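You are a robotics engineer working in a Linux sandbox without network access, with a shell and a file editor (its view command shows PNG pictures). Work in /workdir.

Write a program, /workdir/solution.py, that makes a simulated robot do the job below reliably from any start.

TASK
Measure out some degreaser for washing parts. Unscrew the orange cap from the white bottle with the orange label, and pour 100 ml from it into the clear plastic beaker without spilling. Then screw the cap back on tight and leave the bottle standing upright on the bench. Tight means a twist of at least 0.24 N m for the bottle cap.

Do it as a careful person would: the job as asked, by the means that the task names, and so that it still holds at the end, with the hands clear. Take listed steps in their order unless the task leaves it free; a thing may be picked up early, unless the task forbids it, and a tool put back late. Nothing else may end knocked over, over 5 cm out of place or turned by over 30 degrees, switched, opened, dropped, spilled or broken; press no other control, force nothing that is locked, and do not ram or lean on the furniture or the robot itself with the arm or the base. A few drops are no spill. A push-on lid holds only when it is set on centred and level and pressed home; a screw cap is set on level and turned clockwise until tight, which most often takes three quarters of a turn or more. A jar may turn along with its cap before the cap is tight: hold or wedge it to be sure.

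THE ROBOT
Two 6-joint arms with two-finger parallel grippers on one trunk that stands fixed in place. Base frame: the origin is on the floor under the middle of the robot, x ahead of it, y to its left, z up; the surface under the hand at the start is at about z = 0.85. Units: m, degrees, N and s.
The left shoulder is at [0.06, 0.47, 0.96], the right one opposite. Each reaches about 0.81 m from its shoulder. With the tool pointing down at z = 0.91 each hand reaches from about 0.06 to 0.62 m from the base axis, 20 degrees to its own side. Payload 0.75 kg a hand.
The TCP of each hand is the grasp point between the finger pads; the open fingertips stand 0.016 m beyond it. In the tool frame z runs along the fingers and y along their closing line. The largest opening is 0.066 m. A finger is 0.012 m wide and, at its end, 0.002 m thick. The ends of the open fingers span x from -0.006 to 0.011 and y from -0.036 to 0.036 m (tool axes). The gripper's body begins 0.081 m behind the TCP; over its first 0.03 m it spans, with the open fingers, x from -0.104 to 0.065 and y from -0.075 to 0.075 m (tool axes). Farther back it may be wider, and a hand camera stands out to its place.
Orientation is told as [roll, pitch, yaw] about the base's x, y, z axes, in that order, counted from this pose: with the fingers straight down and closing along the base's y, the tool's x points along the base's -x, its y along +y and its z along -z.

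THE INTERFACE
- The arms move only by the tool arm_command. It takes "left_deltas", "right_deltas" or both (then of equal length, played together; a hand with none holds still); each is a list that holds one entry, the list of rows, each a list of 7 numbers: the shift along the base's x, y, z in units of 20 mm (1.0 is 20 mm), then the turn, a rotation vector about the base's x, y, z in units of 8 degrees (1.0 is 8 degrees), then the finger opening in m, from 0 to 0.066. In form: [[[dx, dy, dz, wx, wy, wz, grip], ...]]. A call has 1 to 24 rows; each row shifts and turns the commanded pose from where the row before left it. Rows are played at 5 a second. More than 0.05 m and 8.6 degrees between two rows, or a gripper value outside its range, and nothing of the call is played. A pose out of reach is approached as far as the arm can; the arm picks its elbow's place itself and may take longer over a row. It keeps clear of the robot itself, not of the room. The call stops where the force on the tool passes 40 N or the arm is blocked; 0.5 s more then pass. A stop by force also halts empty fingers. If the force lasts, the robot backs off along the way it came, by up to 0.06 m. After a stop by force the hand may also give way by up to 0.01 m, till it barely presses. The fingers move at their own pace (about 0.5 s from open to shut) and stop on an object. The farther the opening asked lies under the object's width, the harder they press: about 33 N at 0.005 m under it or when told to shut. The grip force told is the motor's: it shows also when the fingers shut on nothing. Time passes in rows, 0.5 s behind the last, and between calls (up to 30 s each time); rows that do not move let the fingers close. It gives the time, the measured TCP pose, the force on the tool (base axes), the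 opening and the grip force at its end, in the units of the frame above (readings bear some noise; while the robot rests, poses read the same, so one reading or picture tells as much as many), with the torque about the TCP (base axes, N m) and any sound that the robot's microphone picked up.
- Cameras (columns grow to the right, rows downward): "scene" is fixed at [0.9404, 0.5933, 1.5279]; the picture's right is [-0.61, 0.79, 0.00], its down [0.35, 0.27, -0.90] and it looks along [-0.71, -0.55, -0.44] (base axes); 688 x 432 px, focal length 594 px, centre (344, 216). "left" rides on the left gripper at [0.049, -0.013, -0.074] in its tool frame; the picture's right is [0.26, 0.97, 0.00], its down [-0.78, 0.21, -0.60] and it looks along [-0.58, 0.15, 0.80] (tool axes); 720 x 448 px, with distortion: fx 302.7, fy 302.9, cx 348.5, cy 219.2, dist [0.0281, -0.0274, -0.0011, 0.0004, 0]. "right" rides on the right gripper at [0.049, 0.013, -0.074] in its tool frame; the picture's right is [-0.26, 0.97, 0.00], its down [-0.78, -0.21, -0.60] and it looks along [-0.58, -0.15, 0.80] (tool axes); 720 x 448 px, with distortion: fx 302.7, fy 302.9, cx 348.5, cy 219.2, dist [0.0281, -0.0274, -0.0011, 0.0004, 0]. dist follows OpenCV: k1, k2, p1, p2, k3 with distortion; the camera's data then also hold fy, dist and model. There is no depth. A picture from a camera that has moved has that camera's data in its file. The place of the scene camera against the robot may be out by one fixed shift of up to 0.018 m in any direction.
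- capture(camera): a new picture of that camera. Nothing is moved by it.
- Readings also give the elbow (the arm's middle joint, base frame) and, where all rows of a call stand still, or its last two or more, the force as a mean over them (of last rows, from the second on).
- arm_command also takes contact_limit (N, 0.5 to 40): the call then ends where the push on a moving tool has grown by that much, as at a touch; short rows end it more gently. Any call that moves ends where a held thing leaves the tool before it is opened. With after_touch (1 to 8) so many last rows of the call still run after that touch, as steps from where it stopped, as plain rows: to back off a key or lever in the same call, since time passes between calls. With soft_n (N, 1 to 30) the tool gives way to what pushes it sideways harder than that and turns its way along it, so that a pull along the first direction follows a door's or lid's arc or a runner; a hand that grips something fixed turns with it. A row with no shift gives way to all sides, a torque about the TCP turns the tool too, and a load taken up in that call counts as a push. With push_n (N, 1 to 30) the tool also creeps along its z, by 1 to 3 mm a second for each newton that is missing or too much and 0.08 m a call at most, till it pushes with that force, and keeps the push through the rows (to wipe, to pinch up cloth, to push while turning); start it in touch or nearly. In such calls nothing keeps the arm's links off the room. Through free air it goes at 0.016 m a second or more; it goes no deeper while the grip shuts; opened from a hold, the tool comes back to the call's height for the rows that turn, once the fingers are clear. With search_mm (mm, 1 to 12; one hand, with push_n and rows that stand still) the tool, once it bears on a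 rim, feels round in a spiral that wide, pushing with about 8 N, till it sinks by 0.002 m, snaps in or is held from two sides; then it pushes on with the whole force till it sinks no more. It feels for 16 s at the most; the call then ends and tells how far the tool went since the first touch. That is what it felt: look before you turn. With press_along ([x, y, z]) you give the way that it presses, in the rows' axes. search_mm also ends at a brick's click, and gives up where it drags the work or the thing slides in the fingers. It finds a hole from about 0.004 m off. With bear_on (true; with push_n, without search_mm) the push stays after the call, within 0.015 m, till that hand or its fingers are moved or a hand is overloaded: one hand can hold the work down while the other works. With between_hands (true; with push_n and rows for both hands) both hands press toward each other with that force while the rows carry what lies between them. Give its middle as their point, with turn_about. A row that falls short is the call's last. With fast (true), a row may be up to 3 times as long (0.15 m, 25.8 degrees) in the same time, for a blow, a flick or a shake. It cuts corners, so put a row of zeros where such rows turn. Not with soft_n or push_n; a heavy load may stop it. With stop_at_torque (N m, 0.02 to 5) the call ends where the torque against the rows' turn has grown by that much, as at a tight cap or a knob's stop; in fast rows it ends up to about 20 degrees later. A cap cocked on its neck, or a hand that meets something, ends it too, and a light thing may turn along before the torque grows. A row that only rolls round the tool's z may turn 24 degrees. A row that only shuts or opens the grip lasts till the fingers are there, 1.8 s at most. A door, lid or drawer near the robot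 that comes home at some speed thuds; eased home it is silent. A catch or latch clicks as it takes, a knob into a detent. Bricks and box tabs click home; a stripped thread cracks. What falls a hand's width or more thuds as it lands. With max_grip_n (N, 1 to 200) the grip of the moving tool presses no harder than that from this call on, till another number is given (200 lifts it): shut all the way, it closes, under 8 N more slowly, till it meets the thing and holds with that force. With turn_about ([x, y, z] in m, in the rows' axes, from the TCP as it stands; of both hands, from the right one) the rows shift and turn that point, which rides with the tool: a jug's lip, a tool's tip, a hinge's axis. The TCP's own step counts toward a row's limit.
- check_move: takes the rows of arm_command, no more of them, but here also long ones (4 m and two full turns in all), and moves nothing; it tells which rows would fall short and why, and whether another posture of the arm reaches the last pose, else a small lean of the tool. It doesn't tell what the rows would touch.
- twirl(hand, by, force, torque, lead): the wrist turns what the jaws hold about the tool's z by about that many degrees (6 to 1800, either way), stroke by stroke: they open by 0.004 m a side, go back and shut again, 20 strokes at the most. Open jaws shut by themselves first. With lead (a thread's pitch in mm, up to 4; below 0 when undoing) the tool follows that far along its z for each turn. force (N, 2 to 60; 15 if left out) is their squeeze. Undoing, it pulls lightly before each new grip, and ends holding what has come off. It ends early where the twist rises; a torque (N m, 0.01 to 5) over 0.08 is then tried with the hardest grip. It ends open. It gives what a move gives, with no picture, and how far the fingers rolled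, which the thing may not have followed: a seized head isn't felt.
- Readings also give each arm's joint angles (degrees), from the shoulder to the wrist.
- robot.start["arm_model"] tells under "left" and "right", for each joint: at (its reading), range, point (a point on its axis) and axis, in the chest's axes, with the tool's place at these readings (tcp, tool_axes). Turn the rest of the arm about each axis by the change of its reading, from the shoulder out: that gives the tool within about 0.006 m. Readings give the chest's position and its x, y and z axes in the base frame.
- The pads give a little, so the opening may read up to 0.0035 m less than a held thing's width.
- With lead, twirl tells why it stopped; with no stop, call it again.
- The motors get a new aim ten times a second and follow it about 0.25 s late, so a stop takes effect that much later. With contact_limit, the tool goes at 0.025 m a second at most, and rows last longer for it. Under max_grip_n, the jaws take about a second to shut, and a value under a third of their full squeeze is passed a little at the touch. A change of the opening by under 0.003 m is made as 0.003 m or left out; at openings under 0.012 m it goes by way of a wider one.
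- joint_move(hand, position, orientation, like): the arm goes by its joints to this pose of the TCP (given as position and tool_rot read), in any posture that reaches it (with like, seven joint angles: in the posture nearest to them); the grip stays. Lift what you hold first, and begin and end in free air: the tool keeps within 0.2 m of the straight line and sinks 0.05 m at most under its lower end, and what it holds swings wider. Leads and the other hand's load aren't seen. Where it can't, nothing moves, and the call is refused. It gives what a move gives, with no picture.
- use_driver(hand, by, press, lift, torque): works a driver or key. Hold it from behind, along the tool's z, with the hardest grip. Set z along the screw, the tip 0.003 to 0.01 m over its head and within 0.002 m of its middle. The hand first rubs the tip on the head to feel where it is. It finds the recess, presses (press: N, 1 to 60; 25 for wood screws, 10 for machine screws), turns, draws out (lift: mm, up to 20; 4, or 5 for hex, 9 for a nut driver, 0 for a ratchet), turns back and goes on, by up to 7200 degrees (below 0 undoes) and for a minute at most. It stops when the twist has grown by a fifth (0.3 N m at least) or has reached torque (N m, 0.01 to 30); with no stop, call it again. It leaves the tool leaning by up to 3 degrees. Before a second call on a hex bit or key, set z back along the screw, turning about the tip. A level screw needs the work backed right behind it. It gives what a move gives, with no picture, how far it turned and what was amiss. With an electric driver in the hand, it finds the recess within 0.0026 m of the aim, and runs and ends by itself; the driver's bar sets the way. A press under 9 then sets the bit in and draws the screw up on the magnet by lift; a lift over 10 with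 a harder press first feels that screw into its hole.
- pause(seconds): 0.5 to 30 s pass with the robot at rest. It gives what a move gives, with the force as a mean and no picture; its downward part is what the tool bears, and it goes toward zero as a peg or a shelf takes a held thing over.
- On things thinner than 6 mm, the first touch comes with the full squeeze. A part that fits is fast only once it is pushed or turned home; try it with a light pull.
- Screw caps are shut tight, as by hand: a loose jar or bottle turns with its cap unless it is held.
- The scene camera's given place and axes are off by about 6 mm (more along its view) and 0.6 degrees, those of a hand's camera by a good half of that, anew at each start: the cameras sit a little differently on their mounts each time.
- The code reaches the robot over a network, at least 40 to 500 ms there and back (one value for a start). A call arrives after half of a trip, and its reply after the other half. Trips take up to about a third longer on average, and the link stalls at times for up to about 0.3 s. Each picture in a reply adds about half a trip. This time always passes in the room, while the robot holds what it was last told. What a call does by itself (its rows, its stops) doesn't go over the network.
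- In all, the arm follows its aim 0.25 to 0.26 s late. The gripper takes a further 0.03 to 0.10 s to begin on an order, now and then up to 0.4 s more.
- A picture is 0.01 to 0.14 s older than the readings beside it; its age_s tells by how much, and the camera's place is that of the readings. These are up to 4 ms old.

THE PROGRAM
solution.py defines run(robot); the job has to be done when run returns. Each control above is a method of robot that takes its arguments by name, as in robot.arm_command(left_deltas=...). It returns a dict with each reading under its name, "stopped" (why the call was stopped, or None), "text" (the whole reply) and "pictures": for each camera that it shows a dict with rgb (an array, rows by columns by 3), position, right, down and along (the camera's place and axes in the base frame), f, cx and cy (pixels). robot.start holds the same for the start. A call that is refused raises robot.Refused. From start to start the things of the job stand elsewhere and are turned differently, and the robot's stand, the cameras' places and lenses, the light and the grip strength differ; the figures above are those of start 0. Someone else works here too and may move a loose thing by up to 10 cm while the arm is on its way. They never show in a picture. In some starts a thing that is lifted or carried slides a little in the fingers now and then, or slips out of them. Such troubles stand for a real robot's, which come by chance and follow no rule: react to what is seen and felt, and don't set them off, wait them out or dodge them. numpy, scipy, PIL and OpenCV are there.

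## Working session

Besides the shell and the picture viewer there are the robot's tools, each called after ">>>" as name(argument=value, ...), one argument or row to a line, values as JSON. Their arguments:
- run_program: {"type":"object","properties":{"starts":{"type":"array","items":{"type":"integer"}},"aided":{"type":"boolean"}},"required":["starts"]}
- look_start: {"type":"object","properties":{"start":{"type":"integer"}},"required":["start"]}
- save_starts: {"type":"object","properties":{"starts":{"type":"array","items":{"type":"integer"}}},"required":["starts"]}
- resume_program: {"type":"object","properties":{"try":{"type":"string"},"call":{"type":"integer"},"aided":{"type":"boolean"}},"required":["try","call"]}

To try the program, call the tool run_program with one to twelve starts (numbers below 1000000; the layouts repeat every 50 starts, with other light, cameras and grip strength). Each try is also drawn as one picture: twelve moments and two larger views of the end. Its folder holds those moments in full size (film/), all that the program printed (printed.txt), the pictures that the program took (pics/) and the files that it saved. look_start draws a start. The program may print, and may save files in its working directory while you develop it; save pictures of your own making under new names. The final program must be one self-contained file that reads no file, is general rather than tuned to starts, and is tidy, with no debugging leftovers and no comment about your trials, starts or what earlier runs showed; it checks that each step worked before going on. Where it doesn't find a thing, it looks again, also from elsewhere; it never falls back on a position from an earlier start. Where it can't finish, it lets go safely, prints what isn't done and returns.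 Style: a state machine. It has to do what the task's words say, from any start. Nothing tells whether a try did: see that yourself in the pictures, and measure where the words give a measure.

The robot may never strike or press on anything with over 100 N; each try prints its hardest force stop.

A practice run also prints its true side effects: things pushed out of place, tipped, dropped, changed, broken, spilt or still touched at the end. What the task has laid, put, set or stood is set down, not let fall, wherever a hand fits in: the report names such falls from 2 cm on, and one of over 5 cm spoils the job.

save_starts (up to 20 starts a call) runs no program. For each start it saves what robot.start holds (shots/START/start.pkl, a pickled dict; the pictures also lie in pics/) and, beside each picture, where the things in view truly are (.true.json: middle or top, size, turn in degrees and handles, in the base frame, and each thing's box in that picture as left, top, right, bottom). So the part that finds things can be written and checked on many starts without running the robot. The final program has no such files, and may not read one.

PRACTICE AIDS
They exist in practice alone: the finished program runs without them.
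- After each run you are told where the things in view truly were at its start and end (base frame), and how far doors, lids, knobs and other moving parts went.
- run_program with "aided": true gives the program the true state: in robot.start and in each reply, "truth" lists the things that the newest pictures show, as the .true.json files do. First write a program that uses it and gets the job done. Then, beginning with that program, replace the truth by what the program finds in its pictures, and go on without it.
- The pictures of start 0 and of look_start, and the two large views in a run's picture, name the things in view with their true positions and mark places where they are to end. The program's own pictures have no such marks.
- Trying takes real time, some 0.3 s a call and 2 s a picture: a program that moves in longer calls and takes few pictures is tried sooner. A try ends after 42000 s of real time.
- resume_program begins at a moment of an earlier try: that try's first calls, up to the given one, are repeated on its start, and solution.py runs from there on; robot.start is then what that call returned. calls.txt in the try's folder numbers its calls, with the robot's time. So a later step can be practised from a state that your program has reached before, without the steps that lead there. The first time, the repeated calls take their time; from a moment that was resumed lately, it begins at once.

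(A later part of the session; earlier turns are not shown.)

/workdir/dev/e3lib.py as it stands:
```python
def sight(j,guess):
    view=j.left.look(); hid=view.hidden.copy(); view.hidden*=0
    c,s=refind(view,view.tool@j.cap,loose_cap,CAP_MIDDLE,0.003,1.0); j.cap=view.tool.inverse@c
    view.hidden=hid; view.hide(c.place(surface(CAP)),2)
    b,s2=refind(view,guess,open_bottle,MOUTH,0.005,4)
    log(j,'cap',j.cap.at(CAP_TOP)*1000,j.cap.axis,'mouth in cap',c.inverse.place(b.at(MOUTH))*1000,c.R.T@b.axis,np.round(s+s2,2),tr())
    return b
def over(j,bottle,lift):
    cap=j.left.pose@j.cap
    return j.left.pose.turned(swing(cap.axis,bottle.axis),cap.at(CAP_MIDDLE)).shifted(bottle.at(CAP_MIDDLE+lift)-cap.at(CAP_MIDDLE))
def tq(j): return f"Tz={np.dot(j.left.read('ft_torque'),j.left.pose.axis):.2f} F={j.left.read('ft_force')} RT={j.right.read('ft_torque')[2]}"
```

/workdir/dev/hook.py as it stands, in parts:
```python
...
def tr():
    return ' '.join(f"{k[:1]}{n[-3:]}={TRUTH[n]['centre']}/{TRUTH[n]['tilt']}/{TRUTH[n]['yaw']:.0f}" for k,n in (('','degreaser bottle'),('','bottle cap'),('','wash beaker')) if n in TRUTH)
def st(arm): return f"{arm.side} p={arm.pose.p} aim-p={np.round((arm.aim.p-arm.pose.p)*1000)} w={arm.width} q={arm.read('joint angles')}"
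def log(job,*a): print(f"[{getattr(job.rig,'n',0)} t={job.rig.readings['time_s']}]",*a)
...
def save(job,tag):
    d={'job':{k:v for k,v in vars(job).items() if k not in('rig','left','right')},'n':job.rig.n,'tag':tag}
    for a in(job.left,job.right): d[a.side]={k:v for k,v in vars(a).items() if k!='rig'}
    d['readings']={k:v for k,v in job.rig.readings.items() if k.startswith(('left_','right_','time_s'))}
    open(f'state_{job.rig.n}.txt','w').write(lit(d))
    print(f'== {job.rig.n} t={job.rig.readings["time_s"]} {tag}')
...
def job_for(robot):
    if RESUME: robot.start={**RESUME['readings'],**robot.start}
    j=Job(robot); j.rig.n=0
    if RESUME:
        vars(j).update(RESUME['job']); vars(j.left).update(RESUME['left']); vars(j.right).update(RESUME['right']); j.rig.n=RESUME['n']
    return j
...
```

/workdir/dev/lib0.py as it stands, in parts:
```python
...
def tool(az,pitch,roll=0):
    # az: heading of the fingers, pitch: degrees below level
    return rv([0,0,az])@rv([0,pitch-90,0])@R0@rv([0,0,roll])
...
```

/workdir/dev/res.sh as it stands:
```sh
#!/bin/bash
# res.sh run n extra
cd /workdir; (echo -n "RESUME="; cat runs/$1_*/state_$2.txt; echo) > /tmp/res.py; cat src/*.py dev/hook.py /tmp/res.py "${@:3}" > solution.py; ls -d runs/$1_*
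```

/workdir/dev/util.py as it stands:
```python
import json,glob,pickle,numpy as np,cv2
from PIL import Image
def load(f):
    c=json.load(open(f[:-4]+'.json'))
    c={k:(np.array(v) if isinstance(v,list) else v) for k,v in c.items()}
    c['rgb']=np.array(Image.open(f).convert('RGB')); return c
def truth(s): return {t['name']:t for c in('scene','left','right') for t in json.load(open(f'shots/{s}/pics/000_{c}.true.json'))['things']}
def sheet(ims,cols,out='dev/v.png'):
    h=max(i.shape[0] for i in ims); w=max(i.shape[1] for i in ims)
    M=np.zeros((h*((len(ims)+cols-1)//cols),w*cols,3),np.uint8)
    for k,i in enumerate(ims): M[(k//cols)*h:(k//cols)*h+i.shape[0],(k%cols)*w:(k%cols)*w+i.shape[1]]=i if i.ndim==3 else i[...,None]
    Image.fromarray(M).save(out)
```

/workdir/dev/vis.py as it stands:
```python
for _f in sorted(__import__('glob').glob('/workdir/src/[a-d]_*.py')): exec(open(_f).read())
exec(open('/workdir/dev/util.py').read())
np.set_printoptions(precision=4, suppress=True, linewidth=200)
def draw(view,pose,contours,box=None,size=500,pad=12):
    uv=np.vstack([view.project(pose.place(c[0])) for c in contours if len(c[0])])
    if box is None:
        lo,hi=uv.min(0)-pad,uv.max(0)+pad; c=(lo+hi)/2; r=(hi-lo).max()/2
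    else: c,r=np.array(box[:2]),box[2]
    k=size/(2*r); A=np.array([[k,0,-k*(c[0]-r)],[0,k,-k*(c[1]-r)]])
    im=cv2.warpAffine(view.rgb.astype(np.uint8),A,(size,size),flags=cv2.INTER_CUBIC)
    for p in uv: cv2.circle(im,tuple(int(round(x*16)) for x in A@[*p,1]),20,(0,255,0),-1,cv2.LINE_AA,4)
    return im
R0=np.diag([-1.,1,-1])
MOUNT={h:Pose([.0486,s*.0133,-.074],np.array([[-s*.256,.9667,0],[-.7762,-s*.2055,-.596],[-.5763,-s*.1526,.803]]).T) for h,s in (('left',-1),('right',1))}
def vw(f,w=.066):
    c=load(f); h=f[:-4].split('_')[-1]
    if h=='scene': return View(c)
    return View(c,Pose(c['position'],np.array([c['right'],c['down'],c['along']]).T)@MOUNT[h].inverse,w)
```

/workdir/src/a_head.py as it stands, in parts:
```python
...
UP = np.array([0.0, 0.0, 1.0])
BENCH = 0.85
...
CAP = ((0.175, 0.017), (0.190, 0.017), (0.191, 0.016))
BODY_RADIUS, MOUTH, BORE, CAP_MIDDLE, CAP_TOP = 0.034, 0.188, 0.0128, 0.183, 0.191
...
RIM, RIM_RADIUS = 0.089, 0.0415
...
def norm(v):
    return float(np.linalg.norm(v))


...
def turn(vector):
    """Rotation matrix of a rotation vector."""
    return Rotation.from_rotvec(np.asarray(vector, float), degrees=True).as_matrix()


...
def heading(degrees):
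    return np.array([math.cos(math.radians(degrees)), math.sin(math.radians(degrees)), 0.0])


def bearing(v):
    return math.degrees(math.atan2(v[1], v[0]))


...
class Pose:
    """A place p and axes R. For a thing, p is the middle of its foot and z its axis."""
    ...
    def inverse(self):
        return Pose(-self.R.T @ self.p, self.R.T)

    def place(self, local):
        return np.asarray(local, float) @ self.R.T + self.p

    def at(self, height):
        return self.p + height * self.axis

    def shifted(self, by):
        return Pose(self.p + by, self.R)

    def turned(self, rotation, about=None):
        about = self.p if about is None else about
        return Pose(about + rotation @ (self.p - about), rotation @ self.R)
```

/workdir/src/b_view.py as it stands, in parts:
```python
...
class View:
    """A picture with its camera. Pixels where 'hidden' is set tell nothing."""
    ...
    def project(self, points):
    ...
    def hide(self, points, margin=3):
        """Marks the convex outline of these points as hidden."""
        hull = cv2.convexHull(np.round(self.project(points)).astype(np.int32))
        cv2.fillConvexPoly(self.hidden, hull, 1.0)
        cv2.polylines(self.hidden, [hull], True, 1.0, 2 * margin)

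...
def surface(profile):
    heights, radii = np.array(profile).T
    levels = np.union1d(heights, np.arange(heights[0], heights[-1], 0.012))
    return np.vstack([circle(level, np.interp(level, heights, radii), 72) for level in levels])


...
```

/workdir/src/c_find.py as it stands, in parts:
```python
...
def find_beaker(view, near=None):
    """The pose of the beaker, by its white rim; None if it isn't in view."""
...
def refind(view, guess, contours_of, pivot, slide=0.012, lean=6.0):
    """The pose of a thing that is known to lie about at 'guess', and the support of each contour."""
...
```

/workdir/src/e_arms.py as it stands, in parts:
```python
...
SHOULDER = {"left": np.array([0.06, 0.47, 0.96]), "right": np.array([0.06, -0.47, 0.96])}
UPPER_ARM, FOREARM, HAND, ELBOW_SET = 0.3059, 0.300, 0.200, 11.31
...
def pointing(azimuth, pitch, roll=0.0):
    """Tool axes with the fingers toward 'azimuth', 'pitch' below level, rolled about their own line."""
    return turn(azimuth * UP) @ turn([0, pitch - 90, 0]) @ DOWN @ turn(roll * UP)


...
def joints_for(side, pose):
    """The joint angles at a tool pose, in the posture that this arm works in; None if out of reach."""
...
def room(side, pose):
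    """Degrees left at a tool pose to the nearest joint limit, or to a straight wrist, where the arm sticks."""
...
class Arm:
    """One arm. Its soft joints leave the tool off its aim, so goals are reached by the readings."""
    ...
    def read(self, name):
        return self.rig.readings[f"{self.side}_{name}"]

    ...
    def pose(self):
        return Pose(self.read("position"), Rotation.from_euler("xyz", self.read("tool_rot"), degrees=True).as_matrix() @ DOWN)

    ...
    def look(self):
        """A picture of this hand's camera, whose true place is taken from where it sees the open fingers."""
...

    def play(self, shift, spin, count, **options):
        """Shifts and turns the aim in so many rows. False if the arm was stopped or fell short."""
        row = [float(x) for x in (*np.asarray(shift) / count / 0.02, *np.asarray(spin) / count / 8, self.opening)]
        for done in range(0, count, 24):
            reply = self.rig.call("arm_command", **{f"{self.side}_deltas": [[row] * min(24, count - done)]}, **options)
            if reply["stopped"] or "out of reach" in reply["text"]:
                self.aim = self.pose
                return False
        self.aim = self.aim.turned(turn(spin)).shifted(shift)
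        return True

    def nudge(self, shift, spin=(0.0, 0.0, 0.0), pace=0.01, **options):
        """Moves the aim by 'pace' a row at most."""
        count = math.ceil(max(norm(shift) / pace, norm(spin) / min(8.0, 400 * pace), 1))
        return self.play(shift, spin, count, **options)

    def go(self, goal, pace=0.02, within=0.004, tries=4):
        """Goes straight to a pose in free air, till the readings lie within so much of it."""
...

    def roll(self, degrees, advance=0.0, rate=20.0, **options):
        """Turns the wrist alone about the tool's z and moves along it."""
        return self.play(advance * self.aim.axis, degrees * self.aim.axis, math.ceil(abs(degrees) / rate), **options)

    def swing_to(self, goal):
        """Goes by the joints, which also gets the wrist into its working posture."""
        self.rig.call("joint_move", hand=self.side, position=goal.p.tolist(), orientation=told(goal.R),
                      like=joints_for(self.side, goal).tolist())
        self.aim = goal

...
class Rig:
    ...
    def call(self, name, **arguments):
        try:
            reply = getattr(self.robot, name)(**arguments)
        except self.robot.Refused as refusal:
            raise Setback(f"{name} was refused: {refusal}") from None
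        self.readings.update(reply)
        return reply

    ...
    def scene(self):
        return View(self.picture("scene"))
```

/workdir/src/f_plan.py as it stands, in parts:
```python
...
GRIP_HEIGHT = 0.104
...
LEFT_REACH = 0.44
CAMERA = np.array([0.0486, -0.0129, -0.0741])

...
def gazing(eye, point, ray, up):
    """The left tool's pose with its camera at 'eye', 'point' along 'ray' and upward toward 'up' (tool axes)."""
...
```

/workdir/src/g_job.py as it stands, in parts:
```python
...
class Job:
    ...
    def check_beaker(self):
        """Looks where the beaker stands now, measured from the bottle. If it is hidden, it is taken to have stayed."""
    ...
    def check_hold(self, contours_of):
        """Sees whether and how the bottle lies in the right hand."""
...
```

```bash
cd /workdir
cat > dev/e4.py <<'E'
def steer(L,shift):
    lever = HAND * L.aim.axis
    spin = np.degrees(np.cross(lever, shift) / HAND**2)
    L.play(turn(spin) @ lever - lever, spin, 1)
def run(robot):
    j=job_for(robot); L=j.left
    b=sight(j,(L.pose@j.cap).shifted(-.028*UP)); cap=j.cap
    L.nudge(-.006*UP); L.nudge(-.006*UP);L.nudge(-.004*UP)
    for sh in [(0,0,0)]+[(.001,0,0)]*4+[(-.001,0,0)]*6+[(0,.001,0)]*4+[(0,-.001,0)]*5:
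        p=L.pose.p
        steer(L,np.array(sh))
        view=L.look(); view.hide((view.tool@cap).place(surface(CAP)),2)
        b,s2=refind(view,b,open_bottle,MOUTH,0.005,4)
        print(sh,np.round((L.pose.p-p)*1000,1),'mouth',np.round(b.at(MOUTH)*1000,2),np.round(b.axis,3),L.read('joint angles'))
    j.right.look()
E
dev/res.sh 018 103 dev/e3lib.py dev/e4.py
python - <<'E'
import cv2,numpy as np
ims=[cv2.resize(cv2.imread(f'/workdir/runs/018_start0/pics/{n}_right.png')[310:420,330:450],None,fx=4,fy=4,interpolation=cv2.INTER_CUBIC) for n in (117,123,129)]
cv2.imwrite('/workdir/dev/v.png',np.hstack(ims))
E
```

```text
runs/018_start0
```

>>> resume_program(
  try="018_start0",
  call=103,
)

```text
start 0: the program ran to its end; ended at 199 s after 67 calls; force stops 0; side effects: degreaser is still touched; degreaser/cap is still touched; picture: runs/022_start0/film.png
truly, at the start (base frame, m): degreaser bottle middle [0.462, -0.044, 0.944], turned 11.0 degrees; wash beaker middle [0.512, -0.183, 0.895], turned -12.0 degrees; bottle cap middle [0.462, -0.044, 1.033], turned 11.0 degrees; test lead plug middle [0.591, 0.516, 0.855], turned 96.0 degrees; lock ring middle [0.6, -0.38, 0.9], turned -90.0 degrees
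truly, at the end (base frame, m): degreaser bottle middle [0.383, 0.191, 0.944], turned 53.0 degrees; wash beaker middle [0.512, -0.183, 0.895], turned -12.0 degrees; bottle cap middle [0.382, 0.19, 1.045], turned 24.0 degrees; wiring harness middle [0.595, 0.189, 0.857], turned 163.0 degrees; yellow harness brake connector middle [0.599, 0.139, 0.865], turned -60.0 degrees; yellow-ringed harness brake connector middle [0.607, 0.178, 0.864], turned -121.0 degrees; blue-ringed harness throttle connector middle [0.609, 0.153, 0.868], turned -80.0 degrees; green harness display connector middle [0.62, 0.151, 0.876], turned -59.0 degrees; harness branch middle [0.629, 0.199, 0.869]; harness branch middle [0.632, 0.194, 0.865]; harness branch middle [0.633, 0.197, 0.858]; harness branch middle [0.639, 0.19, 0.859]; harness cable middle [0.64, 0.168, 0.859]; harness main connector middle [0.644, 0.137, 0.856], turned 56.0 degrees; right barrel adjuster middle [0.728, 0.127, 0.865], turned to 0.0 degrees (shut 0.0, open 1800.0); right brake lever middle [0.725, 0.08, 0.865], turned -90.0 degrees
truly, parts that move: right barrel adjuster turns from 0 (shut) to 1800 (open) degrees: 0 at the start, 0 to 0 on the way, 0 at the end
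68 -0.023  0.997] [39.6, 16.1, 0.0, 69.2, 1.0, 98.3, 164.6]
(0.001, 0, 0) [ 0.   0.  -0.5] mouth [ 386.59  197.48 1038.55] [ 0.078 -0.023  0.997] [39.6, 16.2, 0.0, 69.3, 1.0, 98.3, 164.6]
(0.001, 0, 0) [ 0.8  0.5 -0.2] mouth [ 386.97  197.2  1038.46] [ 0.081 -0.024  0.996] [39.6, 16.2, 0.0, 69.3, 0.8, 98.2, 164.6]
(0.001, 0, 0) [0.4 0.  0. ] mouth [ 387.17  197.32 1038.5 ] [ 0.084 -0.025  0.996] [39.6, 16.2, 0.0, 69.3, 0.7, 98.1, 164.6]
(0.001, 0, 0) [ 0.  -0.2  0. ] mouth [ 387.4   197.19 1038.38] [ 0.087 -0.026  0.996] [39.7, 16.2, 0.0, 69.3, 0.6, 98.0, 164.6]
(-0.001, 0, 0) [ 0.1 -0.2  0. ] mouth [ 387.26  197.38 1038.66] [ 0.086 -0.024  0.996] [39.7, 16.2, 0.0, 69.3, 0.6, 98.0, 164.6]
(-0.001, 0, 0) [ 0.  -0.1  0. ] mouth [ 387.14  197.43 1038.59] [ 0.085 -0.024  0.996] [39.7, 16.2, 0.0, 69.3, 0.6, 97.9, 164.6]
(-0.001, 0, 0) [-0.1  0.1  0. ] mouth [ 386.97  197.52 1038.64] [ 0.083 -0.023  0.996] [39.7, 16.2, 0.0, 69.3, 0.5, 97.9, 164.6]
(-0.001, 0, 0) [-0.5 -0.2  0. ] mouth [ 387.26  197.3  1038.23] [ 0.084 -0.024  0.996] [39.6, 16.2, 0.0, 69.3, 0.8, 98.0, 164.8]
(-0.001, 0, 0) [-0.2 -0.2 -0.1] mouth [ 386.78  197.36 1038.54] [ 0.081 -0.021  0.997] [39.5, 16.1, 0.0, 69.4, 1.1, 98.0, 164.8]
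(-0.001, 0, 0) [-1.5  1.   0.2] mouth [ 385.47  197.34 1038.88] [ 0.067 -0.021  0.998] [39.6, 16.1, 0.0, 69.4, 1.2, 98.5, 164.9]
(0, 0.001, 0) [-0.2  0.1 -0.4] mouth [ 385.53  197.35 1038.87] [ 0.068 -0.02   0.997] [39.6, 16.2, 0.0, 69.4, 1.2, 98.6, 164.9]
(0, 0.001, 0) [ 0.5  0.7 -0.4] mouth [ 385.74  197.6  1038.89] [ 0.073 -0.021  0.997] [39.6, 16.2, 0.0, 69.5, 0.9, 98.6, 164.9]
(0, 0.001, 0) [-0.8  0.9 -0.4] mouth [ 385.64  197.43 1038.79] [ 0.068 -0.02   0.997] [39.6, 16.2, 0.0, 69.6, 0.8, 98.7, 164.9]
(0, 0.001, 0) [-0.7 -0.1 -0.1] mouth [ 385.21  198.16 1038.7 ] [ 0.068 -0.018  0.998] [39.7, 16.2, 0.0, 69.5, 0.7, 99.0, 164.9]
(0, -0.001, 0) [-0.1  0.   0.1] mouth [ 383.59  197.57 1038.79] [ 0.042 -0.021  0.999] [39.8, 16.2, 0.0, 69.5, 0.6, 99.1, 164.9]
(0, -0.001, 0) [-0.1 -0.1  0.1] mouth [ 383.6   197.5  1038.66] [ 0.042 -0.021  0.999] [39.8, 16.3, 0.0, 69.4, 0.6, 99.1, 164.9]
(0, -0.001, 0) [ 0.2 -0.2  0.2] mouth [ 383.79  197.37 1038.67] [ 0.043 -0.022  0.999] [39.8, 16.3, 0.0, 69.4, 0.6, 99.1, 164.9]
(0, -0.001, 0) [ 0.3 -1.1  0. ] mouth [ 385.3   197.35 1039.04] [ 0.064 -0.02   0.998] [39.6, 16.3, 0.0, 69.4, 1.3, 98.8, 164.8]
(0, -0.001, 0) [ 0.1 -0.1 -0.1] mouth [ 385.34  197.22 1039.21] [ 0.064 -0.021  0.998] [39.6, 16.3, 0.0, 69.4, 1.3, 98.8, 164.8]
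```

View /workdir/dev/v.png

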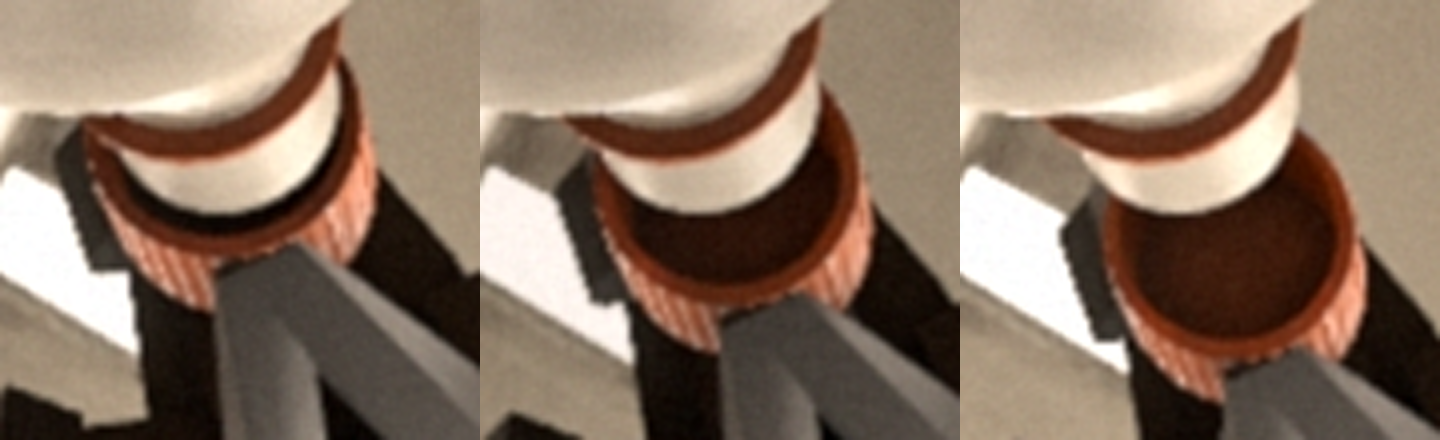

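```bash
cd /workdir && sed -i 's/    L.nudge(-.006\*UP); L.nudge(-.006\*UP);L.nudge(-.004\*UP)/    L.nudge(.012*UP);L.nudge(-.016*UP)/; s/print(sh,np.round((L.pose.p-p)\*1000,1),.mouth.,np.round(b.at(MOUTH)\*1000,2),np.round(b.axis,3),L.read(.joint angles.))/print(sh,np.round((L.pose.p-p)*1000,1),np.round(((view.tool@cap).at(.175)-b.at(MOUTH))*1000,1),np.round(b.at(MOUTH)*1000,1),np.round(b.axis[:2],3))/' dev/e4.py && dev/res.sh 018 103 dev/e3lib.py dev/e4.py
```

```text
runs/018_start0
```

>>> resume_program(
  try="018_start0",
  call=103,
)

```text
start 0: the program ran to its end; ended at 198 s after 66 calls; force stops 0; side effects: degreaser is still touched; degreaser/cap is still touched; picture: runs/023_start0/film.png
truly, at the start (base frame, m): degreaser bottle middle [0.462, -0.044, 0.944], turned 11.0 degrees; wash beaker middle [0.512, -0.183, 0.895], turned -12.0 degrees; bottle cap middle [0.462, -0.044, 1.033], turned 11.0 degrees; test lead plug middle [0.591, 0.516, 0.855], turned 96.0 degrees; lock ring middle [0.6, -0.38, 0.9], turned -90.0 degrees
truly, at the end (base frame, m): degreaser bottle middle [0.383, 0.191, 0.944], turned 53.0 degrees; wash beaker middle [0.512, -0.183, 0.895], turned -12.0 degrees; bottle cap middle [0.382, 0.189, 1.055], turned 24.0 degrees; wiring harness middle [0.595, 0.189, 0.857], turned 163.0 degrees; yellow harness brake connector middle [0.599, 0.139, 0.865], turned -60.0 degrees; yellow-ringed harness brake connector middle [0.607, 0.178, 0.864], turned -121.0 degrees; blue-ringed harness throttle connector middle [0.609, 0.153, 0.868], turned -80.0 degrees; green harness display connector middle [0.62, 0.151, 0.876], turned -59.0 degrees; harness branch middle [0.629, 0.199, 0.869]; harness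 branch middle [0.632, 0.194, 0.865]; harness branch middle [0.633, 0.197, 0.858]; harness branch middle [0.639, 0.19, 0.859]; harness cable middle [0.64, 0.168, 0.859]; harness main connector middle [0.644, 0.137, 0.856], turned 56.0 degrees; right barrel adjuster middle [0.728, 0.127, 0.865], turned to 0.0 degrees (shut 0.0, open 1800.0); right brake lever middle [0.725, 0.08, 0.865], turned -90.0 degrees
truly, parts that move: right barrel adjuster turns from 0 (shut) to 1800 (open) degrees: 0 at the start, 0 to 0 on the way, 0 at the end
[105 t=133.3] cap [-0.5268  0.2606  2.4618] [ 0.0085 -0.0031 -1.    ] mouth in cap [  0.3509   0.779  160.3638] [-0.0216 -0.0062  0.9997] [0.81 1.   0.79 0.  ] 
(0, 0, 0) [ 0.1 -0.3 -1.4] [ 0.4 -1.2  9.6] [ 384.2  197.2 1039. ] [ 0.044 -0.025]
(0.001, 0, 0) [ 0.   0.  -0.3] [ 0.3 -1.3  9.4] [ 384.3  197.3 1038.9] [ 0.046 -0.025]
(0.001, 0, 0) [0.5 0.6 0. ] [ 0.9 -0.8  9.5] [ 384.2  197.4 1038.9] [ 0.044 -0.025]
(0.001, 0, 0) [ 1.7 -1.1 -0.2] [ 2.8 -1.8  9.1] [ 384.2  197.3 1039. ] [ 0.044 -0.025]
(0.001, 0, 0) [ 0.3  0.6 -0.3] [ 3.1 -1.3  9. ] [ 384.3  197.4 1038.8] [ 0.044 -0.025]
(-0.001, 0, 0) [0.1 0.  0.1] [ 3.2 -1.2  9.2] [ 384.3  197.4 1038.7] [ 0.044 -0.025]
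(-0.001, 0, 0) [-0.7  0.5 -0.1] [ 2.5 -0.8  8.9] [ 384.1  197.5 1038.9] [ 0.045 -0.025]
(-0.001, 0, 0) [-0.2  0.  -0.3] [ 2.3 -0.7  8.7] [ 384.1  197.4 1038.9] [ 0.045 -0.025]
(-0.001, 0, 0) [-1.6 -1.5 -0.2] [-0.8 -2.5  8.1] [ 385.5  197.6 1039.3] [ 0.069 -0.023]
(-0.001, 0, 0) [-0.6  0.5 -0.1] [-1.1 -2.1  8.5] [ 385.2  197.8 1038.8] [ 0.066 -0.022]
(-0.001, 0, 0) [-0.1  0.  -0.1] [-0.3 -1.8  8.4] [ 384.2  197.5 1038.7] [ 0.046 -0.024]
(0, 0.001, 0) [-1.   1.   0.2] [-1.2 -0.5  8.5] [ 384.   197.2 1038.9] [ 0.046 -0.023]
(0, 0.001, 0) [0.1 1.  0. ] [-1.2  0.4  8.5] [ 384.1  197.4 1038.9] [ 0.054 -0.023]
(0, 0.001, 0) [-0.4  0.2 -0.1] [-1.4  0.6  8.6] [ 383.9  197.5 1038.6] [ 0.046 -0.022]
(0, 0.001, 0) [-0.1  1.7  0.4] [-1.4  2.7  8.9] [ 383.8  197.2 1038.8] [ 0.045 -0.022]
(0, -0.001, 0) [-0.1 -0.3  0.2] [-1.5  2.4  9.1] [ 383.7  197.2 1038.8] [ 0.044 -0.022]
(0, -0.001, 0) [ 0.1 -0.9 -0.1] [-1.6  1.3  9. ] [ 383.9  197.3 1038.8] [ 0.046 -0.021]
(0, -0.001, 0) [ 0.1 -0.1 -0.1] [-1.6  1.2  8.9] [ 384.   197.3 1038.8] [ 0.046 -0.022]
(0, -0.001, 0) [ 0.  -1.4 -0.2] [-1.5 -0.3  8.7] [ 384.   197.3 1038.7] [ 0.045 -0.023]
(0, -0.001, 0) [-0.4 -1.4  0.2] [-2.3 -1.7  8.9] [ 384.3  197.1 1038.7] [ 0.052 -0.022]
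```

```bash
cd /workdir && python - <<'E'
p='src/e_arms.py'; s=open(p).read()
old=s[s.index("    def play(self, shift, spin, count, **options):"):s.index("    def nudge(self")]
new='''    def follow(self, steps, **options):
        """Shifts and turns the aim by a (shift, spin) for each row. False if the arm was stopped or fell short."""
        rows = [[float(x) for x in (*np.divide(shift, 0.02), *np.divide(spin, 8), self.opening)] for shift, spin in steps]
        for done in range(0, len(rows), 24):
            reply = self.rig.call("arm_command", **{f"{self.side}_deltas": [rows[done:done + 24]]}, **options)
            if reply["stopped"] or "out of reach" in reply["text"]:
                self.aim = self.pose
                return False
        for shift, spin in steps:
            self.aim = self.aim.turned(turn(spin)).shifted(shift)
        return True

    def play(self, shift, spin, count, **options):
        return self.follow([(np.divide(shift, count), np.divide(spin, count))] * count, **options)

'''
s=s.replace(old,new)
s=s.replace('''    def roll(self, degrees''','''    def flex(self, shift):
        """The step that moves the tool sideways by the wrist alone, whose light joints follow finer than the arm's."""
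        lever = HAND * self.aim.axis
        spin = np.degrees(np.cross(lever, shift)) / HAND ** 2
        return np.cross(np.radians(spin), lever), spin

    def steer(self, shift, within=0.0004, tries=8):
        """Moves the tool a little sideways, till the readings have gone that far."""
        goal = self.pose.p + shift
        for _ in range(tries):
            step = self.flex(goal - self.pose.p)
            if norm(step[0]) < within:
                break
            self.follow([step])

    def wiggle(self, advance, width, count=24):
        """Moves along the tool's z and meanwhile to and fro, in ever other directions."""
        phase = np.linspace(0, np.pi, count + 1)[:, None]
        places = width * np.sin(phase * count / 3) * (np.cos(phase) * self.aim.R[:, 0] + np.sin(phase) * self.aim.R[:, 1])
        steps = [self.flex(step) for step in np.diff(places, axis=0)]
        return self.follow([(shift + self.aim.axis * advance / count, spin) for shift, spin in steps])

    def roll(self, degrees''')
open(p,'w').write(s)
E
cat > dev/e4.py <<'E'
def rel(j,b,cap):
    view=j.left.look(); view.hide((view.tool@cap).place(surface(CAP)),2)
    b,s2=refind(view,b,open_bottle,MOUTH,0.005,4)
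    return b,(view.tool@cap).at(.175)-b.at(MOUTH)
def run(robot):
    j=job_for(robot); L=j.left
    b=sight(j,(L.pose@j.cap).shifted(-.028*UP)); cap=j.cap
    for off in ((0,0,0),(.0015,0,0),(0,.002,0),(-.002,0,0),(0,-.002,0),(.002,.002,0),(-.002,.002,0)):
        L.go(over(j,b,.030),.008,.002,3); L.go(over(j,b,.018),.008,.002,2); b,e=rel(j,b,cap)
        for k in range(3):
            L.steer((np.array(off)-e)*[1,1,0]); b,e=rel(j,b,cap)
            if norm((off-e)[:2])<.0006: break
        print(off,k,'at',np.round(e*1000,1),end=' ')
        L.nudge(e[2]*L.aim.axis,pace=.004)
        for k in range(3):
            L.wiggle(.005,.004); lift=1000*(b.inverse.place((L.pose@j.cap).p))[2]; print(round(lift,1),end=' ')
            if lift<9: break
        L.look(); print(tr()[:68])
        L.nudge(.034*b.axis,pace=.01)
E
dev/res.sh 018 103 dev/e3lib.py dev/e4.py
```

```text
runs/018_start0
```

>>> resume_program(
  try="018_start0",
  call=103,
  aided=true,
)

```text
start 0: the program ran to its end; ended at 402 s after 198 calls; force stops 0; side effects: degreaser is still touched; degreaser/cap is still touched; picture: runs/024_start0/film.png
truly, at the start (base frame, m): degreaser bottle middle [0.462, -0.044, 0.944], turned 11.0 degrees; wash beaker middle [0.512, -0.183, 0.895], turned -12.0 degrees; bottle cap middle [0.462, -0.044, 1.033], turned 11.0 degrees; test lead plug middle [0.591, 0.516, 0.855], turned 96.0 degrees; lock ring middle [0.6, -0.38, 0.9], turned -90.0 degrees
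truly, at the end (base frame, m): degreaser bottle middle [0.383, 0.191, 0.944], turned 53.0 degrees; wash beaker middle [0.512, -0.183, 0.895], turned -12.0 degrees; bottle cap middle [0.376, 0.196, 1.077], turned 25.0 degrees; wiring harness middle [0.595, 0.189, 0.857], turned 163.0 degrees; yellow harness brake connector middle [0.599, 0.139, 0.865], turned -60.0 degrees; yellow-ringed harness brake connector middle [0.607, 0.178, 0.864], turned -121.0 degrees; blue-ringed harness throttle connector middle [0.609, 0.153, 0.868], turned -80.0 degrees; green harness display connector middle [0.62, 0.151, 0.876], turned -59.0 degrees; harness branch middle [0.629, 0.199, 0.869]; harness branch middle [0.632, 0.194, 0.865]; harness branch middle [0.633, 0.197, 0.858]; harness branch middle [0.639, 0.19, 0.859]; harness cable middle [0.64, 0.168, 0.859]; harness main connector middle [0.644, 0.137, 0.856], turned 56.0 degrees; right barrel adjuster middle [0.728, 0.127, 0.865], turned to 0.0 degrees (shut 0.0, open 1800.0); right brake lever middle [0.725, 0.08, 0.865], turned -90.0 degrees
truly, parts that move: right barrel adjuster turns from 0 (shut) to 1800 (open) degrees: 0 at the start, 0 to 0 on the way, 0 at the end
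[105 t=133.3] cap [-0.5268  0.2606  2.4618] [ 0.0085 -0.0031 -1.    ] mouth in cap [  0.3509   0.779  160.3638] [-0.0216 -0.0062  0.9997] [0.81 1.   0.79 0.  ] tle=[0.383, 0.191, 0.944]/0/53 cap=[0.384, 0.19, 1.062]/2/24 ker=[0.512, -0.183, 0.895]/0/-12
(0, 0, 0) 0 at [-0.4 -0.2  7.3] 8.8 tle=[0.383, 0.191, 0.944]/0/53 cap=[0.384, 0.19, 1.043]/1/24 ker=[0.
(0.0015, 0, 0) 2 at [0.9 0.1 0.4] 12.4 9.5 2.7 tle=[0.384, 0.191, 0.944]/0/53 cap=[0.384, 0.19, 1.037]/0/24 ker=[0.
(0, 0.002, 0) 1 at [0.2 2.3 3.1] 6.8 tle=[0.383, 0.191, 0.944]/0/53 cap=[0.384, 0.191, 1.04]/3/24 ker=[0.
(-0.002, 0, 0) 1 at [-1.9 -0.1  9.6] 8.3 tle=[0.382, 0.191, 0.944]/0/53 cap=[0.382, 0.191, 1.042]/2/24 ker=[0
(0, -0.002, 0) 1 at [-0.2 -1.5 -1.1] 11.7 5.2 tle=[0.383, 0.191, 0.944]/0/53 cap=[0.384, 0.19, 1.039]/0/24 ker=[0.
(0.002, 0.002, 0) 2 at [ 1.9  2.3 -6.3] 10.1 4.8 tle=[0.382, 0.191, 0.944]/0/53 cap=[0.392, 0.187, 1.046]/1/25 ker=[0
(-0.002, 0.002, 0) 1 at [-2.3  1.8  9.2] 16.2 15.3 14.7 tle=[0.383, 0.19, 0.944]/0/53 cap=[0.377, 0.196, 1.048]/7/25 ker=[0.
```

```bash
cd /workdir
python - <<'E'
p='src/e_arms.py'; s=open(p).read()
old=s[s.index("    def steer(self"):s.index("    def wiggle(self")]
new='''    def steer(self, shift):
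        """Moves the tool a little sideways, till the readings have gone that far or something holds it."""
        goal, asked = self.pose.p + shift, np.zeros(3)
        for _ in range(6):
            step = self.flex(goal - self.pose.p)
            if norm(step[0]) < 0.0005 or norm(asked) > norm(shift) + 0.002:
                break
            self.follow([step])
            asked += step[0]

'''
s=s.replace(old,new)
open(p,'w').write(s)
p='src/f_plan.py'; s=open(p).read()
s+='''

def spout(rim, azimuth, tilt, up=UP):
    """Where the bottle's mouth belongs at some tilt: over the beaker, with the bottle clear of all that is as high."""
    tilt = math.radians(tilt)
    height = POUR_GAP + MOUTH * max(math.cos(tilt), 0) + BODY_RADIUS * math.sin(tilt)
    return rim + height * up - STREAM_THROW * heading(azimuth + 90)


def tipped(mouth, azimuth, tilt, held):
    """The right tool's pose with the bottle tilted to the left and its mouth at some place."""
    axes = pointing(azimuth, 0, -tilt)
    return Pose(mouth - axes @ held.at(MOUTH), axes)


def pour_way(rim, held):
    """The best azimuth of the right hand for pouring."""
    straight = bearing(rim - SHOULDER["right"])

    def merit(azimuth):
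        poses = [tipped(spout(rim, azimuth, tilt), azimuth, tilt, held) for tilt in (0, 50, 75, 100)]
        behind = max(0.14 - min(pose.at(-HAND)[0] for pose in poses), 0)
        return min(min(room("right", pose) for pose in poses), 20) - abs(azimuth - straight + 25) / 6 - 200 * behind

    return max(straight + np.arange(-70, 11, 4), key=merit)


def lookout(foot, elevation=GAZE_ELEVATION):
    """The left tool's pose for watching the beaker past the cap in its fingers."""
    straight = bearing(SHOULDER["left"] - foot)
    point, options = foot + 0.035 * UP, []
    for distance in np.arange(0.24, 0.42, 0.01):
        for azimuth in straight + np.arange(-30, 31, 10):
            sight = math.cos(math.radians(elevation)) * heading(azimuth) + math.sin(math.radians(elevation)) * UP
            pose = gazing(point + distance * sight, point, GAZE_RAY, (0, 1, 0))
            ease = min(room("left", pose), room("left", pose.shifted(0.04 * UP)), 20)
            options.append((150 * distance + abs(azimuth - straight) / 10 - ease + 200 * max(0.26 - pose.p[0], 0), len(options), pose))
    return min(options)[2]
'''
s=s.replace('''CAMERA = np.array''','''POUR_GAP, STREAM_THROW = 0.028, 0.012
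GAZE_RAY, GAZE_ELEVATION = (-0.10, 0.50, 1.03), 33
CAMERA = np.array''')
open(p,'w').write(s)
E
cat > dev/t.py <<'E'
exec(open('dev/vis.py').read()); exec(open('src/e_arms.py').read()); exec(open('src/f_plan.py').read())
held=Pose([GRIP_HEIGHT, 0, 0], turn([0, -90, 0]))
for x in (.28,.40,.52,.62):
  for y in (-.33,-.15,.05):
    rim=np.array([x,y,.95]); az=pour_way(rim,held)
    P=[tipped(spout(rim,az,t),az,t,held) for t in (0,50,75,100)]
    L=lookout(np.array([x,y,.85])); eye=L.place(CAMERA)
    print(x,y,f'az={az:.0f} room',np.round([room('right',p) for p in P]),np.round(joints_for('right',P[2])),'| L',np.round(L.p,2),f'D={norm(eye-[x,y,.885]):.2f} b={bearing(eye-rim):.0f} room={room("left",L):.0f}',np.round(joints_for('left',L)))
cam=L@MOUNT['left']
v=View(dict(rgb=np.zeros((448,720,3)),position=cam.p,right=cam.R[:,0],down=cam.R[:,1],along=cam.R[:,2],f=302.7,cx=348.5,cy=219.2))
print(v.project(np.array([[x,y,.85],[x,y,.94]]+[spout(rim-[0,0,.01],az,t) for t in (45,60,75,90)])))
E
python dev/t.py
```

```text
0.28 -0.33 az=42 room [15. 20. 19. 18.] [-25. -21.   0. 159. -73. -75. -36.] | L [ 0.25 -0.14  0.98] D=0.29 b=85 room=30 [  70.   39.    0.   52.    9.   59. -116.]
0.28 -0.15 az=41 room [31. 27. 24. 23.] [ 42. -15.   0. 154.   0. -49. -75.] | L [0.27 0.   0.96] D=0.24 b=80 room=33 [  60.   15.    0.   96.   22.   43. -142.]
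0.28 0.05 az=45 room [38. 36. 40. 42.] [ 65.  12.   0. 120.  28. -46. -96.] | L [0.24 0.2  0.96] D=0.24 b=88 room=19 [  44.  -17.    0.  134.   30.   40. -156.]
0.4 -0.33 az=-16 room [33. 27. 21. 20.] [  40.  -18.    0.  157.   63.  -68. -111.] | L [ 0.31 -0.1   1.02] D=0.35 b=103 room=31 [ 67.  34.   0.  53.  -0.  61. -98.]
0.4 -0.15 az=17 room [47. 41. 37. 36.] [ 44.  -2.   0. 141.  34. -54. -97.] | L [ 0.29 -0.04  0.96] D=0.24 b=119 room=37 [ 69.  23.   0.  84. -14.  43. -73.]
0.4 0.05 az=31 room [37. 35. 39. 40.] [  57.   21.    0.  107.   40.  -45. -105.] | L [0.27 0.14 0.96] D=0.24 b=129 room=28 [ 63.  -6.   0. 124. -21.  34. -62.]
0.52 -0.33 az=-9 room [46. 42. 40. 39.] [ 18.  -0.   0. 138.  34. -53. -97.] | L [ 0.38 -0.07  1.05] D=0.41 b=110 room=21 [ 59.  37.   0.  43.   0.  69. -99.]
0.52 -0.15 az=9 room [41. 39. 43. 45.] [  35.   12.    0.  121.   36.  -49. -101.] | L [ 0.4  -0.05  0.96] D=0.24 b=127 room=34 [ 60.  36.   0.  62. -11.  52. -77.]
0.52 0.05 az=23 room [32. 30. 32. 33.] [  49.   32.    0.   87.   46.  -38. -114.] | L [0.38 0.12 0.96] D=0.24 b=138 room=31 [ 52.   8.   0. 106. -17.  37. -68.]AttributeError: 'NoneType' object has no attribute 'rint'

The above exception was the direct cause of the following exception:

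Traceback (most recent call last):
  File "/workdir/dev/t.py", line 8, in <module>
    print(x,y,f'az={az:.0f} room',np.round([room('right',p) for p in P]),np.round(joints_for('right',P[2])),'| L',np.round(L.p,2),f'D={norm(eye-[x,y,.885]):.2f} b={bearing(eye-rim):.0f} room={room("left",L):.0f}',np.round(joints_for('left',L)))
                                                                                                                                                                                                                     ~~~~~~~~^^^^^^^^^^^^^^^^^^^^^^
TypeError: loop of ufunc does not support argument 0 of type NoneType which has no callable rint method
```

```bash
cd /workdir && sed -i 's/np.arange(0.24, 0.42, 0.01)/np.arange(0.24, 0.52, 0.01)/' src/f_plan.py && cat > dev/t.py <<'E'
exec(open('dev/vis.py').read()); exec(open('src/e_arms.py').read()); exec(open('src/f_plan.py').read())
held=Pose([GRIP_HEIGHT, 0, 0], turn([0, -90, 0]))
B=sorted([tuple(truth(s)['wash beaker']['centre'][:2])+(s,) for s in range(30)],key=lambda b:norm([b[0]-.06,b[1]-.47]))
for x,y,s in B[::2]+B[-3:]+[(.62,-.33,-1)]:
    rim=np.array([x,y,.95]); az=pour_way(rim,held)
    P=[tipped(spout(rim,az,t),az,t,held) for t in (0,50,75,100)]
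    L=lookout(np.array([x,y,.85])); eye=L.place(CAMERA)
    print(s,x,y,f'az={az:.0f} room',np.round(min([room('right',p) for p in P])),'| L',np.round(L.p,2),f'D={norm(eye-[x,y,.885]):.2f} b={bearing(eye-rim):.0f} room={room("left",L):.0f}',np.round(joints_for('left',L)))
x,y=.45,-.1; rim=np.array([x,y,.939]); az=pour_way(rim,held); L=lookout(np.array([x,y,.85]))
cam=L@MOUNT['left']
v=View(dict(rgb=np.zeros((448,720,3)),position=cam.p,right=cam.R[:,0],down=cam.R[:,1],along=cam.R[:,2],f=302.7,cx=348.5,cy=219.2))
print(v.project(np.array([[x,y,.85],[x,y,.94]]+[spout(rim,az,t) for t in (45,60,75,90)])))
E
python dev/t.py
```

```text
5 0.361 0.015 az=32 room 38.0 | L [0.26 0.14 0.96] D=0.24 b=113 room=25 [ 60.  -7.   0. 125.  -4.  31. -93.]
24 0.341 -0.096 az=27 room 37.0 | L [0.26 0.04 0.96] D=0.24 b=106 room=28 [ 66.   8.   0. 107.  -3.  34. -94.]
4 0.319 -0.14 az=26 room 27.0 | L [0.27 0.01 0.96] D=0.24 b=93 room=32 [  63.   13.    0.   99.   12.   38. -120.]
2 0.473 -0.075 az=18 room 38.0 | L [0.35 0.02 0.96] D=0.24 b=127 room=35 [ 61.  19.   0.  91. -15.  41. -72.]
16 0.334 -0.157 az=23 room 26.0 | L [ 0.26 -0.02  0.96] D=0.24 b=104 room=32 [ 69.  17.   0.  94.  -2.  38. -95.]
7 0.541 -0.056 az=15 room 34.0 | L [0.41 0.03 0.96] D=0.24 b=132 room=38 [ 55.  24.   0.  83. -14.  44. -74.]
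11 0.463 -0.146 az=13 room 41.0 | L [ 0.35 -0.04  0.96] D=0.24 b=123 room=41 [ 64.  28.   0.  75. -13.  47. -75.]
25 0.457 -0.162 az=12 room 42.0 | L [ 0.34 -0.06  0.96] D=0.24 b=122 room=40 [ 65.  30.   0.  72. -12.  48. -76.]
23 0.435 -0.185 az=11 room 37.0 | L [ 0.32 -0.08  0.96] D=0.24 b=120 room=38 [ 67.  32.   0.  68. -12.  49. -76.]
6 0.361 -0.236 az=12 room 20.0 | L [ 0.26 -0.11  0.96] D=0.24 b=113 room=35 [ 74.  35.   0.  64. -12.  51. -77.]
8 0.399 -0.227 az=10 room 27.0 | L [ 0.3  -0.11  0.96] D=0.24 b=116 room=33 [ 71.  37.   0.  60. -11.  53. -77.]
10 0.487 -0.203 az=6 room 42.0 | L [ 0.37 -0.1   0.96] D=0.24 b=122 room=27 [ 64.  43.   0.  50. -10.  57. -79.]
20 0.424 -0.251 az=5 room 28.0 | L [ 0.34 -0.12  0.96] D=0.24 b=107 room=27 [ 65.  43.   0.  49.  -1.  56. -96.]
26 0.577 -0.163 az=5 room 37.0 | L [ 0.46 -0.04  0.97] D=0.26 b=119 room=29 [ 52.  41.   0.  51.  -1.  56. -97.]
21 0.501 -0.259 az=-0 room 41.0 | L [ 0.38 -0.07  1.  ] D=0.32 b=111 room=31 [ 59.  36.   0.  53.  -1.  59. -98.]
9 0.539 -0.21 az=2 room 40.0 | L [ 0.42 -0.06  0.98] D=0.28 b=115 room=28 [ 56.  40.   0.  50.  -1.  58. -97.]
21 0.501 -0.259 az=-0 room 41.0 | L [ 0.38 -0.07  1.  ] D=0.32 b=111 room=31 [ 59.  36.   0.  53.  -1.  59. -98.]
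3 0.523 -0.265 az=-2 room 42.0 | L [ 0.39 -0.06  1.02] D=0.35 b=112 room=31 [ 58.  34.   0.  53.  -0.  61. -98.]
-1 0.62 -0.33 az=-12 room 38.0 | L [0.42 0.   1.11] D=0.52 b=115 room=22 [  52.   29.    0.   44.    1.   75. -101.]
[[ 453.242    70.2209]
 [ 577.0327  108.2129]
 [1538.2198  440.9914]
 [1202.3488  317.0695]
 [ 909.279   222.597 ]
 [ 722.5857  162.4155]]
```

```bash
cd /workdir && python - <<'E'
p='src/f_plan.py'; s=open(p).read()
s=s.replace("GAZE_RAY, GAZE_ELEVATION = (-0.10, 0.50, 1.03), 33","GAZE_RAY, GAZE_ELEVATION = (-0.14, 0.30, 1.0), 33")
s=s.replace("def lookout(foot, elevation=GAZE_ELEVATION):","def lookout(foot, nearest, elevation):")
s=s.replace("np.arange(0.24, 0.52, 0.01)","np.arange(nearest, 0.52, 0.01)")
open(p,'w').write(s)
E
cat > dev/t.py <<'E'
exec(open('dev/vis.py').read()); exec(open('src/e_arms.py').read()); exec(open('src/f_plan.py').read())
held=Pose([GRIP_HEIGHT, 0, 0], turn([0, -90, 0]))
B=sorted([tuple(truth(s)['wash beaker']['centre'][:2])+(s,) for s in range(30)],key=lambda b:norm([b[0]-.06,b[1]-.47]))
for x,y,s in B[:3]+B[12:14]+B[-2:]:
  for D,el in((.37,40),(.28,33)):
    rim=np.array([x,y,.939]); az=pour_way(rim,held)
    L=lookout(np.array([x,y,.85]),D,el); eye=L.place(CAMERA); cam=L@MOUNT['left']
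    v=View(dict(rgb=np.zeros((448,720,3)),position=cam.p,right=cam.R[:,0],down=cam.R[:,1],along=cam.R[:,2],f=302.7,cx=348.5,cy=219.2))
    print(s,x,y,'L',np.round(L.p,2),f'D={norm(eye-[x,y,.885]):.2f} b={bearing(eye-rim):.0f} room={room("left",L):.0f}',np.round(joints_for('left',L)).astype(int),np.round(v.project(np.array([[x,y,.85],[x,y,.94]]+[spout(rim,az,t) for t in (55,75,85)]))).astype(int).tolist())
E
python dev/t.py
cat > dev/e5.py <<'E'
PARK = Pose([0.30, 0.45, 1.17], pointing(0, 80, -90))
def run(robot):
    j=job_for(robot); L,R=j.left,j.right
    L.swing_to(PARK); log(j,st(L)); j.check_beaker()
    rim=np.array([*j.beaker_at[:2],j.bench+RIM]); az=pour_way(rim,j.held)
    up=.03*UP
    start=R.pose; over=tipped(spout(rim,az,0)+up,az,0,j.held)
    R.go(Pose([*start.p[:2],over.p[2]],start.R),.01,.008); j.check_hold(open_bottle)
    R.go(over,.015,.008); j.rig.scene(); log(j,st(R),tr())
    foot=np.array([*(j.beaker_at+j.to_room)[:2],BENCH])
    L.swing_to(lookout(foot,.37,40)); v=L.look(); b=find_beaker(v,foot); log(j,st(L),b and (b.p,b.axis),tr())
    for t in (20,40,55):
        R.go(tipped(spout(rim,az,t)+up,az,t,j.held),.012,.008,2)
    j.check_hold(open_bottle); L.look(); log(j,st(R),(R.pose@j.held).at(MOUTH),tr())
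    j.rim,j.az=rim,az
    save(j,'tilted')
E
dev/res.sh 018 118 dev/e5.py
```

```text
5 0.361 0.015 L [0.27 0.23 1.06] D=0.37 b=103 room=47 [  42  -28    0  122   14   53 -127] [[409, 74], [473, 93], [700, 153], [605, 126], [562, 114]]
5 0.361 0.015 L [0.28 0.17 0.98] D=0.28 b=103 room=21 [  47  -16    0  132   26   27 -136] [[399, 71], [494, 99], [860, 197], [695, 150], [626, 131]]
29 0.441 -0.032 L [0.27 0.13 1.06] D=0.37 b=127 room=47 [ 65 -11   0 108 -19  53 -68] [[409, 74], [473, 93], [692, 163], [599, 135], [557, 122]]
29 0.441 -0.032 L [0.31 0.08 0.98] D=0.28 b=127 room=25 [ 64   0   0 114 -31  31 -54] [[399, 71], [494, 99], [844, 211], [685, 162], [618, 142]]
24 0.341 -0.096 L [0.28 0.13 1.06] D=0.37 b=96 room=44 [  53  -11    0  109   12   50 -123] [[409, 74], [473, 93], [700, 152], [605, 125], [562, 113]]
24 0.341 -0.096 L [0.28 0.07 0.98] D=0.28 b=96 room=21 [  56   -1    0  115   22   27 -131] [[399, 71], [494, 99], [861, 197], [696, 150], [626, 130]]
11 0.463 -0.146 L [0.31 0.02 1.06] D=0.37 b=123 room=49 [ 66   9   0  85 -16  55 -73] [[409, 74], [473, 93], [690, 165], [598, 136], [556, 123]]
11 0.463 -0.146 L [ 0.34 -0.02  0.98] D=0.28 b=123 room=30 [ 65  19   0  89 -23  36 -64] [[399, 71], [494, 99], [842, 214], [684, 164], [617, 144]]
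12 0.457 -0.153 L [0.3  0.02 1.06] D=0.37 b=123 room=50 [ 67   9   0  84 -16  56 -73] [[409, 74], [473, 93], [690, 165], [598, 136], [556, 123]]
12 0.457 -0.153 L [ 0.33 -0.03  0.98] D=0.28 b=123 room=30 [ 66  19   0  88 -23  36 -64] [[399, 71], [494, 99], [842, 213], [684, 164], [617, 144]]
21 0.501 -0.259 L [ 0.37 -0.04  1.08] D=0.40 b=111 room=32 [ 59  27   0  54  -3  65 -97] [[410, 74], [470, 92], [659, 155], [580, 131], [544, 119]]
21 0.501 -0.259 L [ 0.4  -0.11  0.98] D=0.28 b=111 room=28 [ 60  42   0  50  -3  47 -95] [[399, 71], [494, 99], [841, 214], [683, 165], [617, 144]]
3 0.523 -0.265 L [ 0.38 -0.01  1.11] D=0.45 b=112 room=32 [ 57  23   0  54  -2  69 -98] [[412, 75], [465, 90], [620, 143], [558, 124], [528, 115]]
3 0.523 -0.265 L [ 0.41 -0.1   1.  ] D=0.31 b=112 room=30 [ 59  39   0  52  -3  48 -95] [[402, 72], [487, 97], [772, 193], [648, 154], [593, 137]]
runs/018_start0
```

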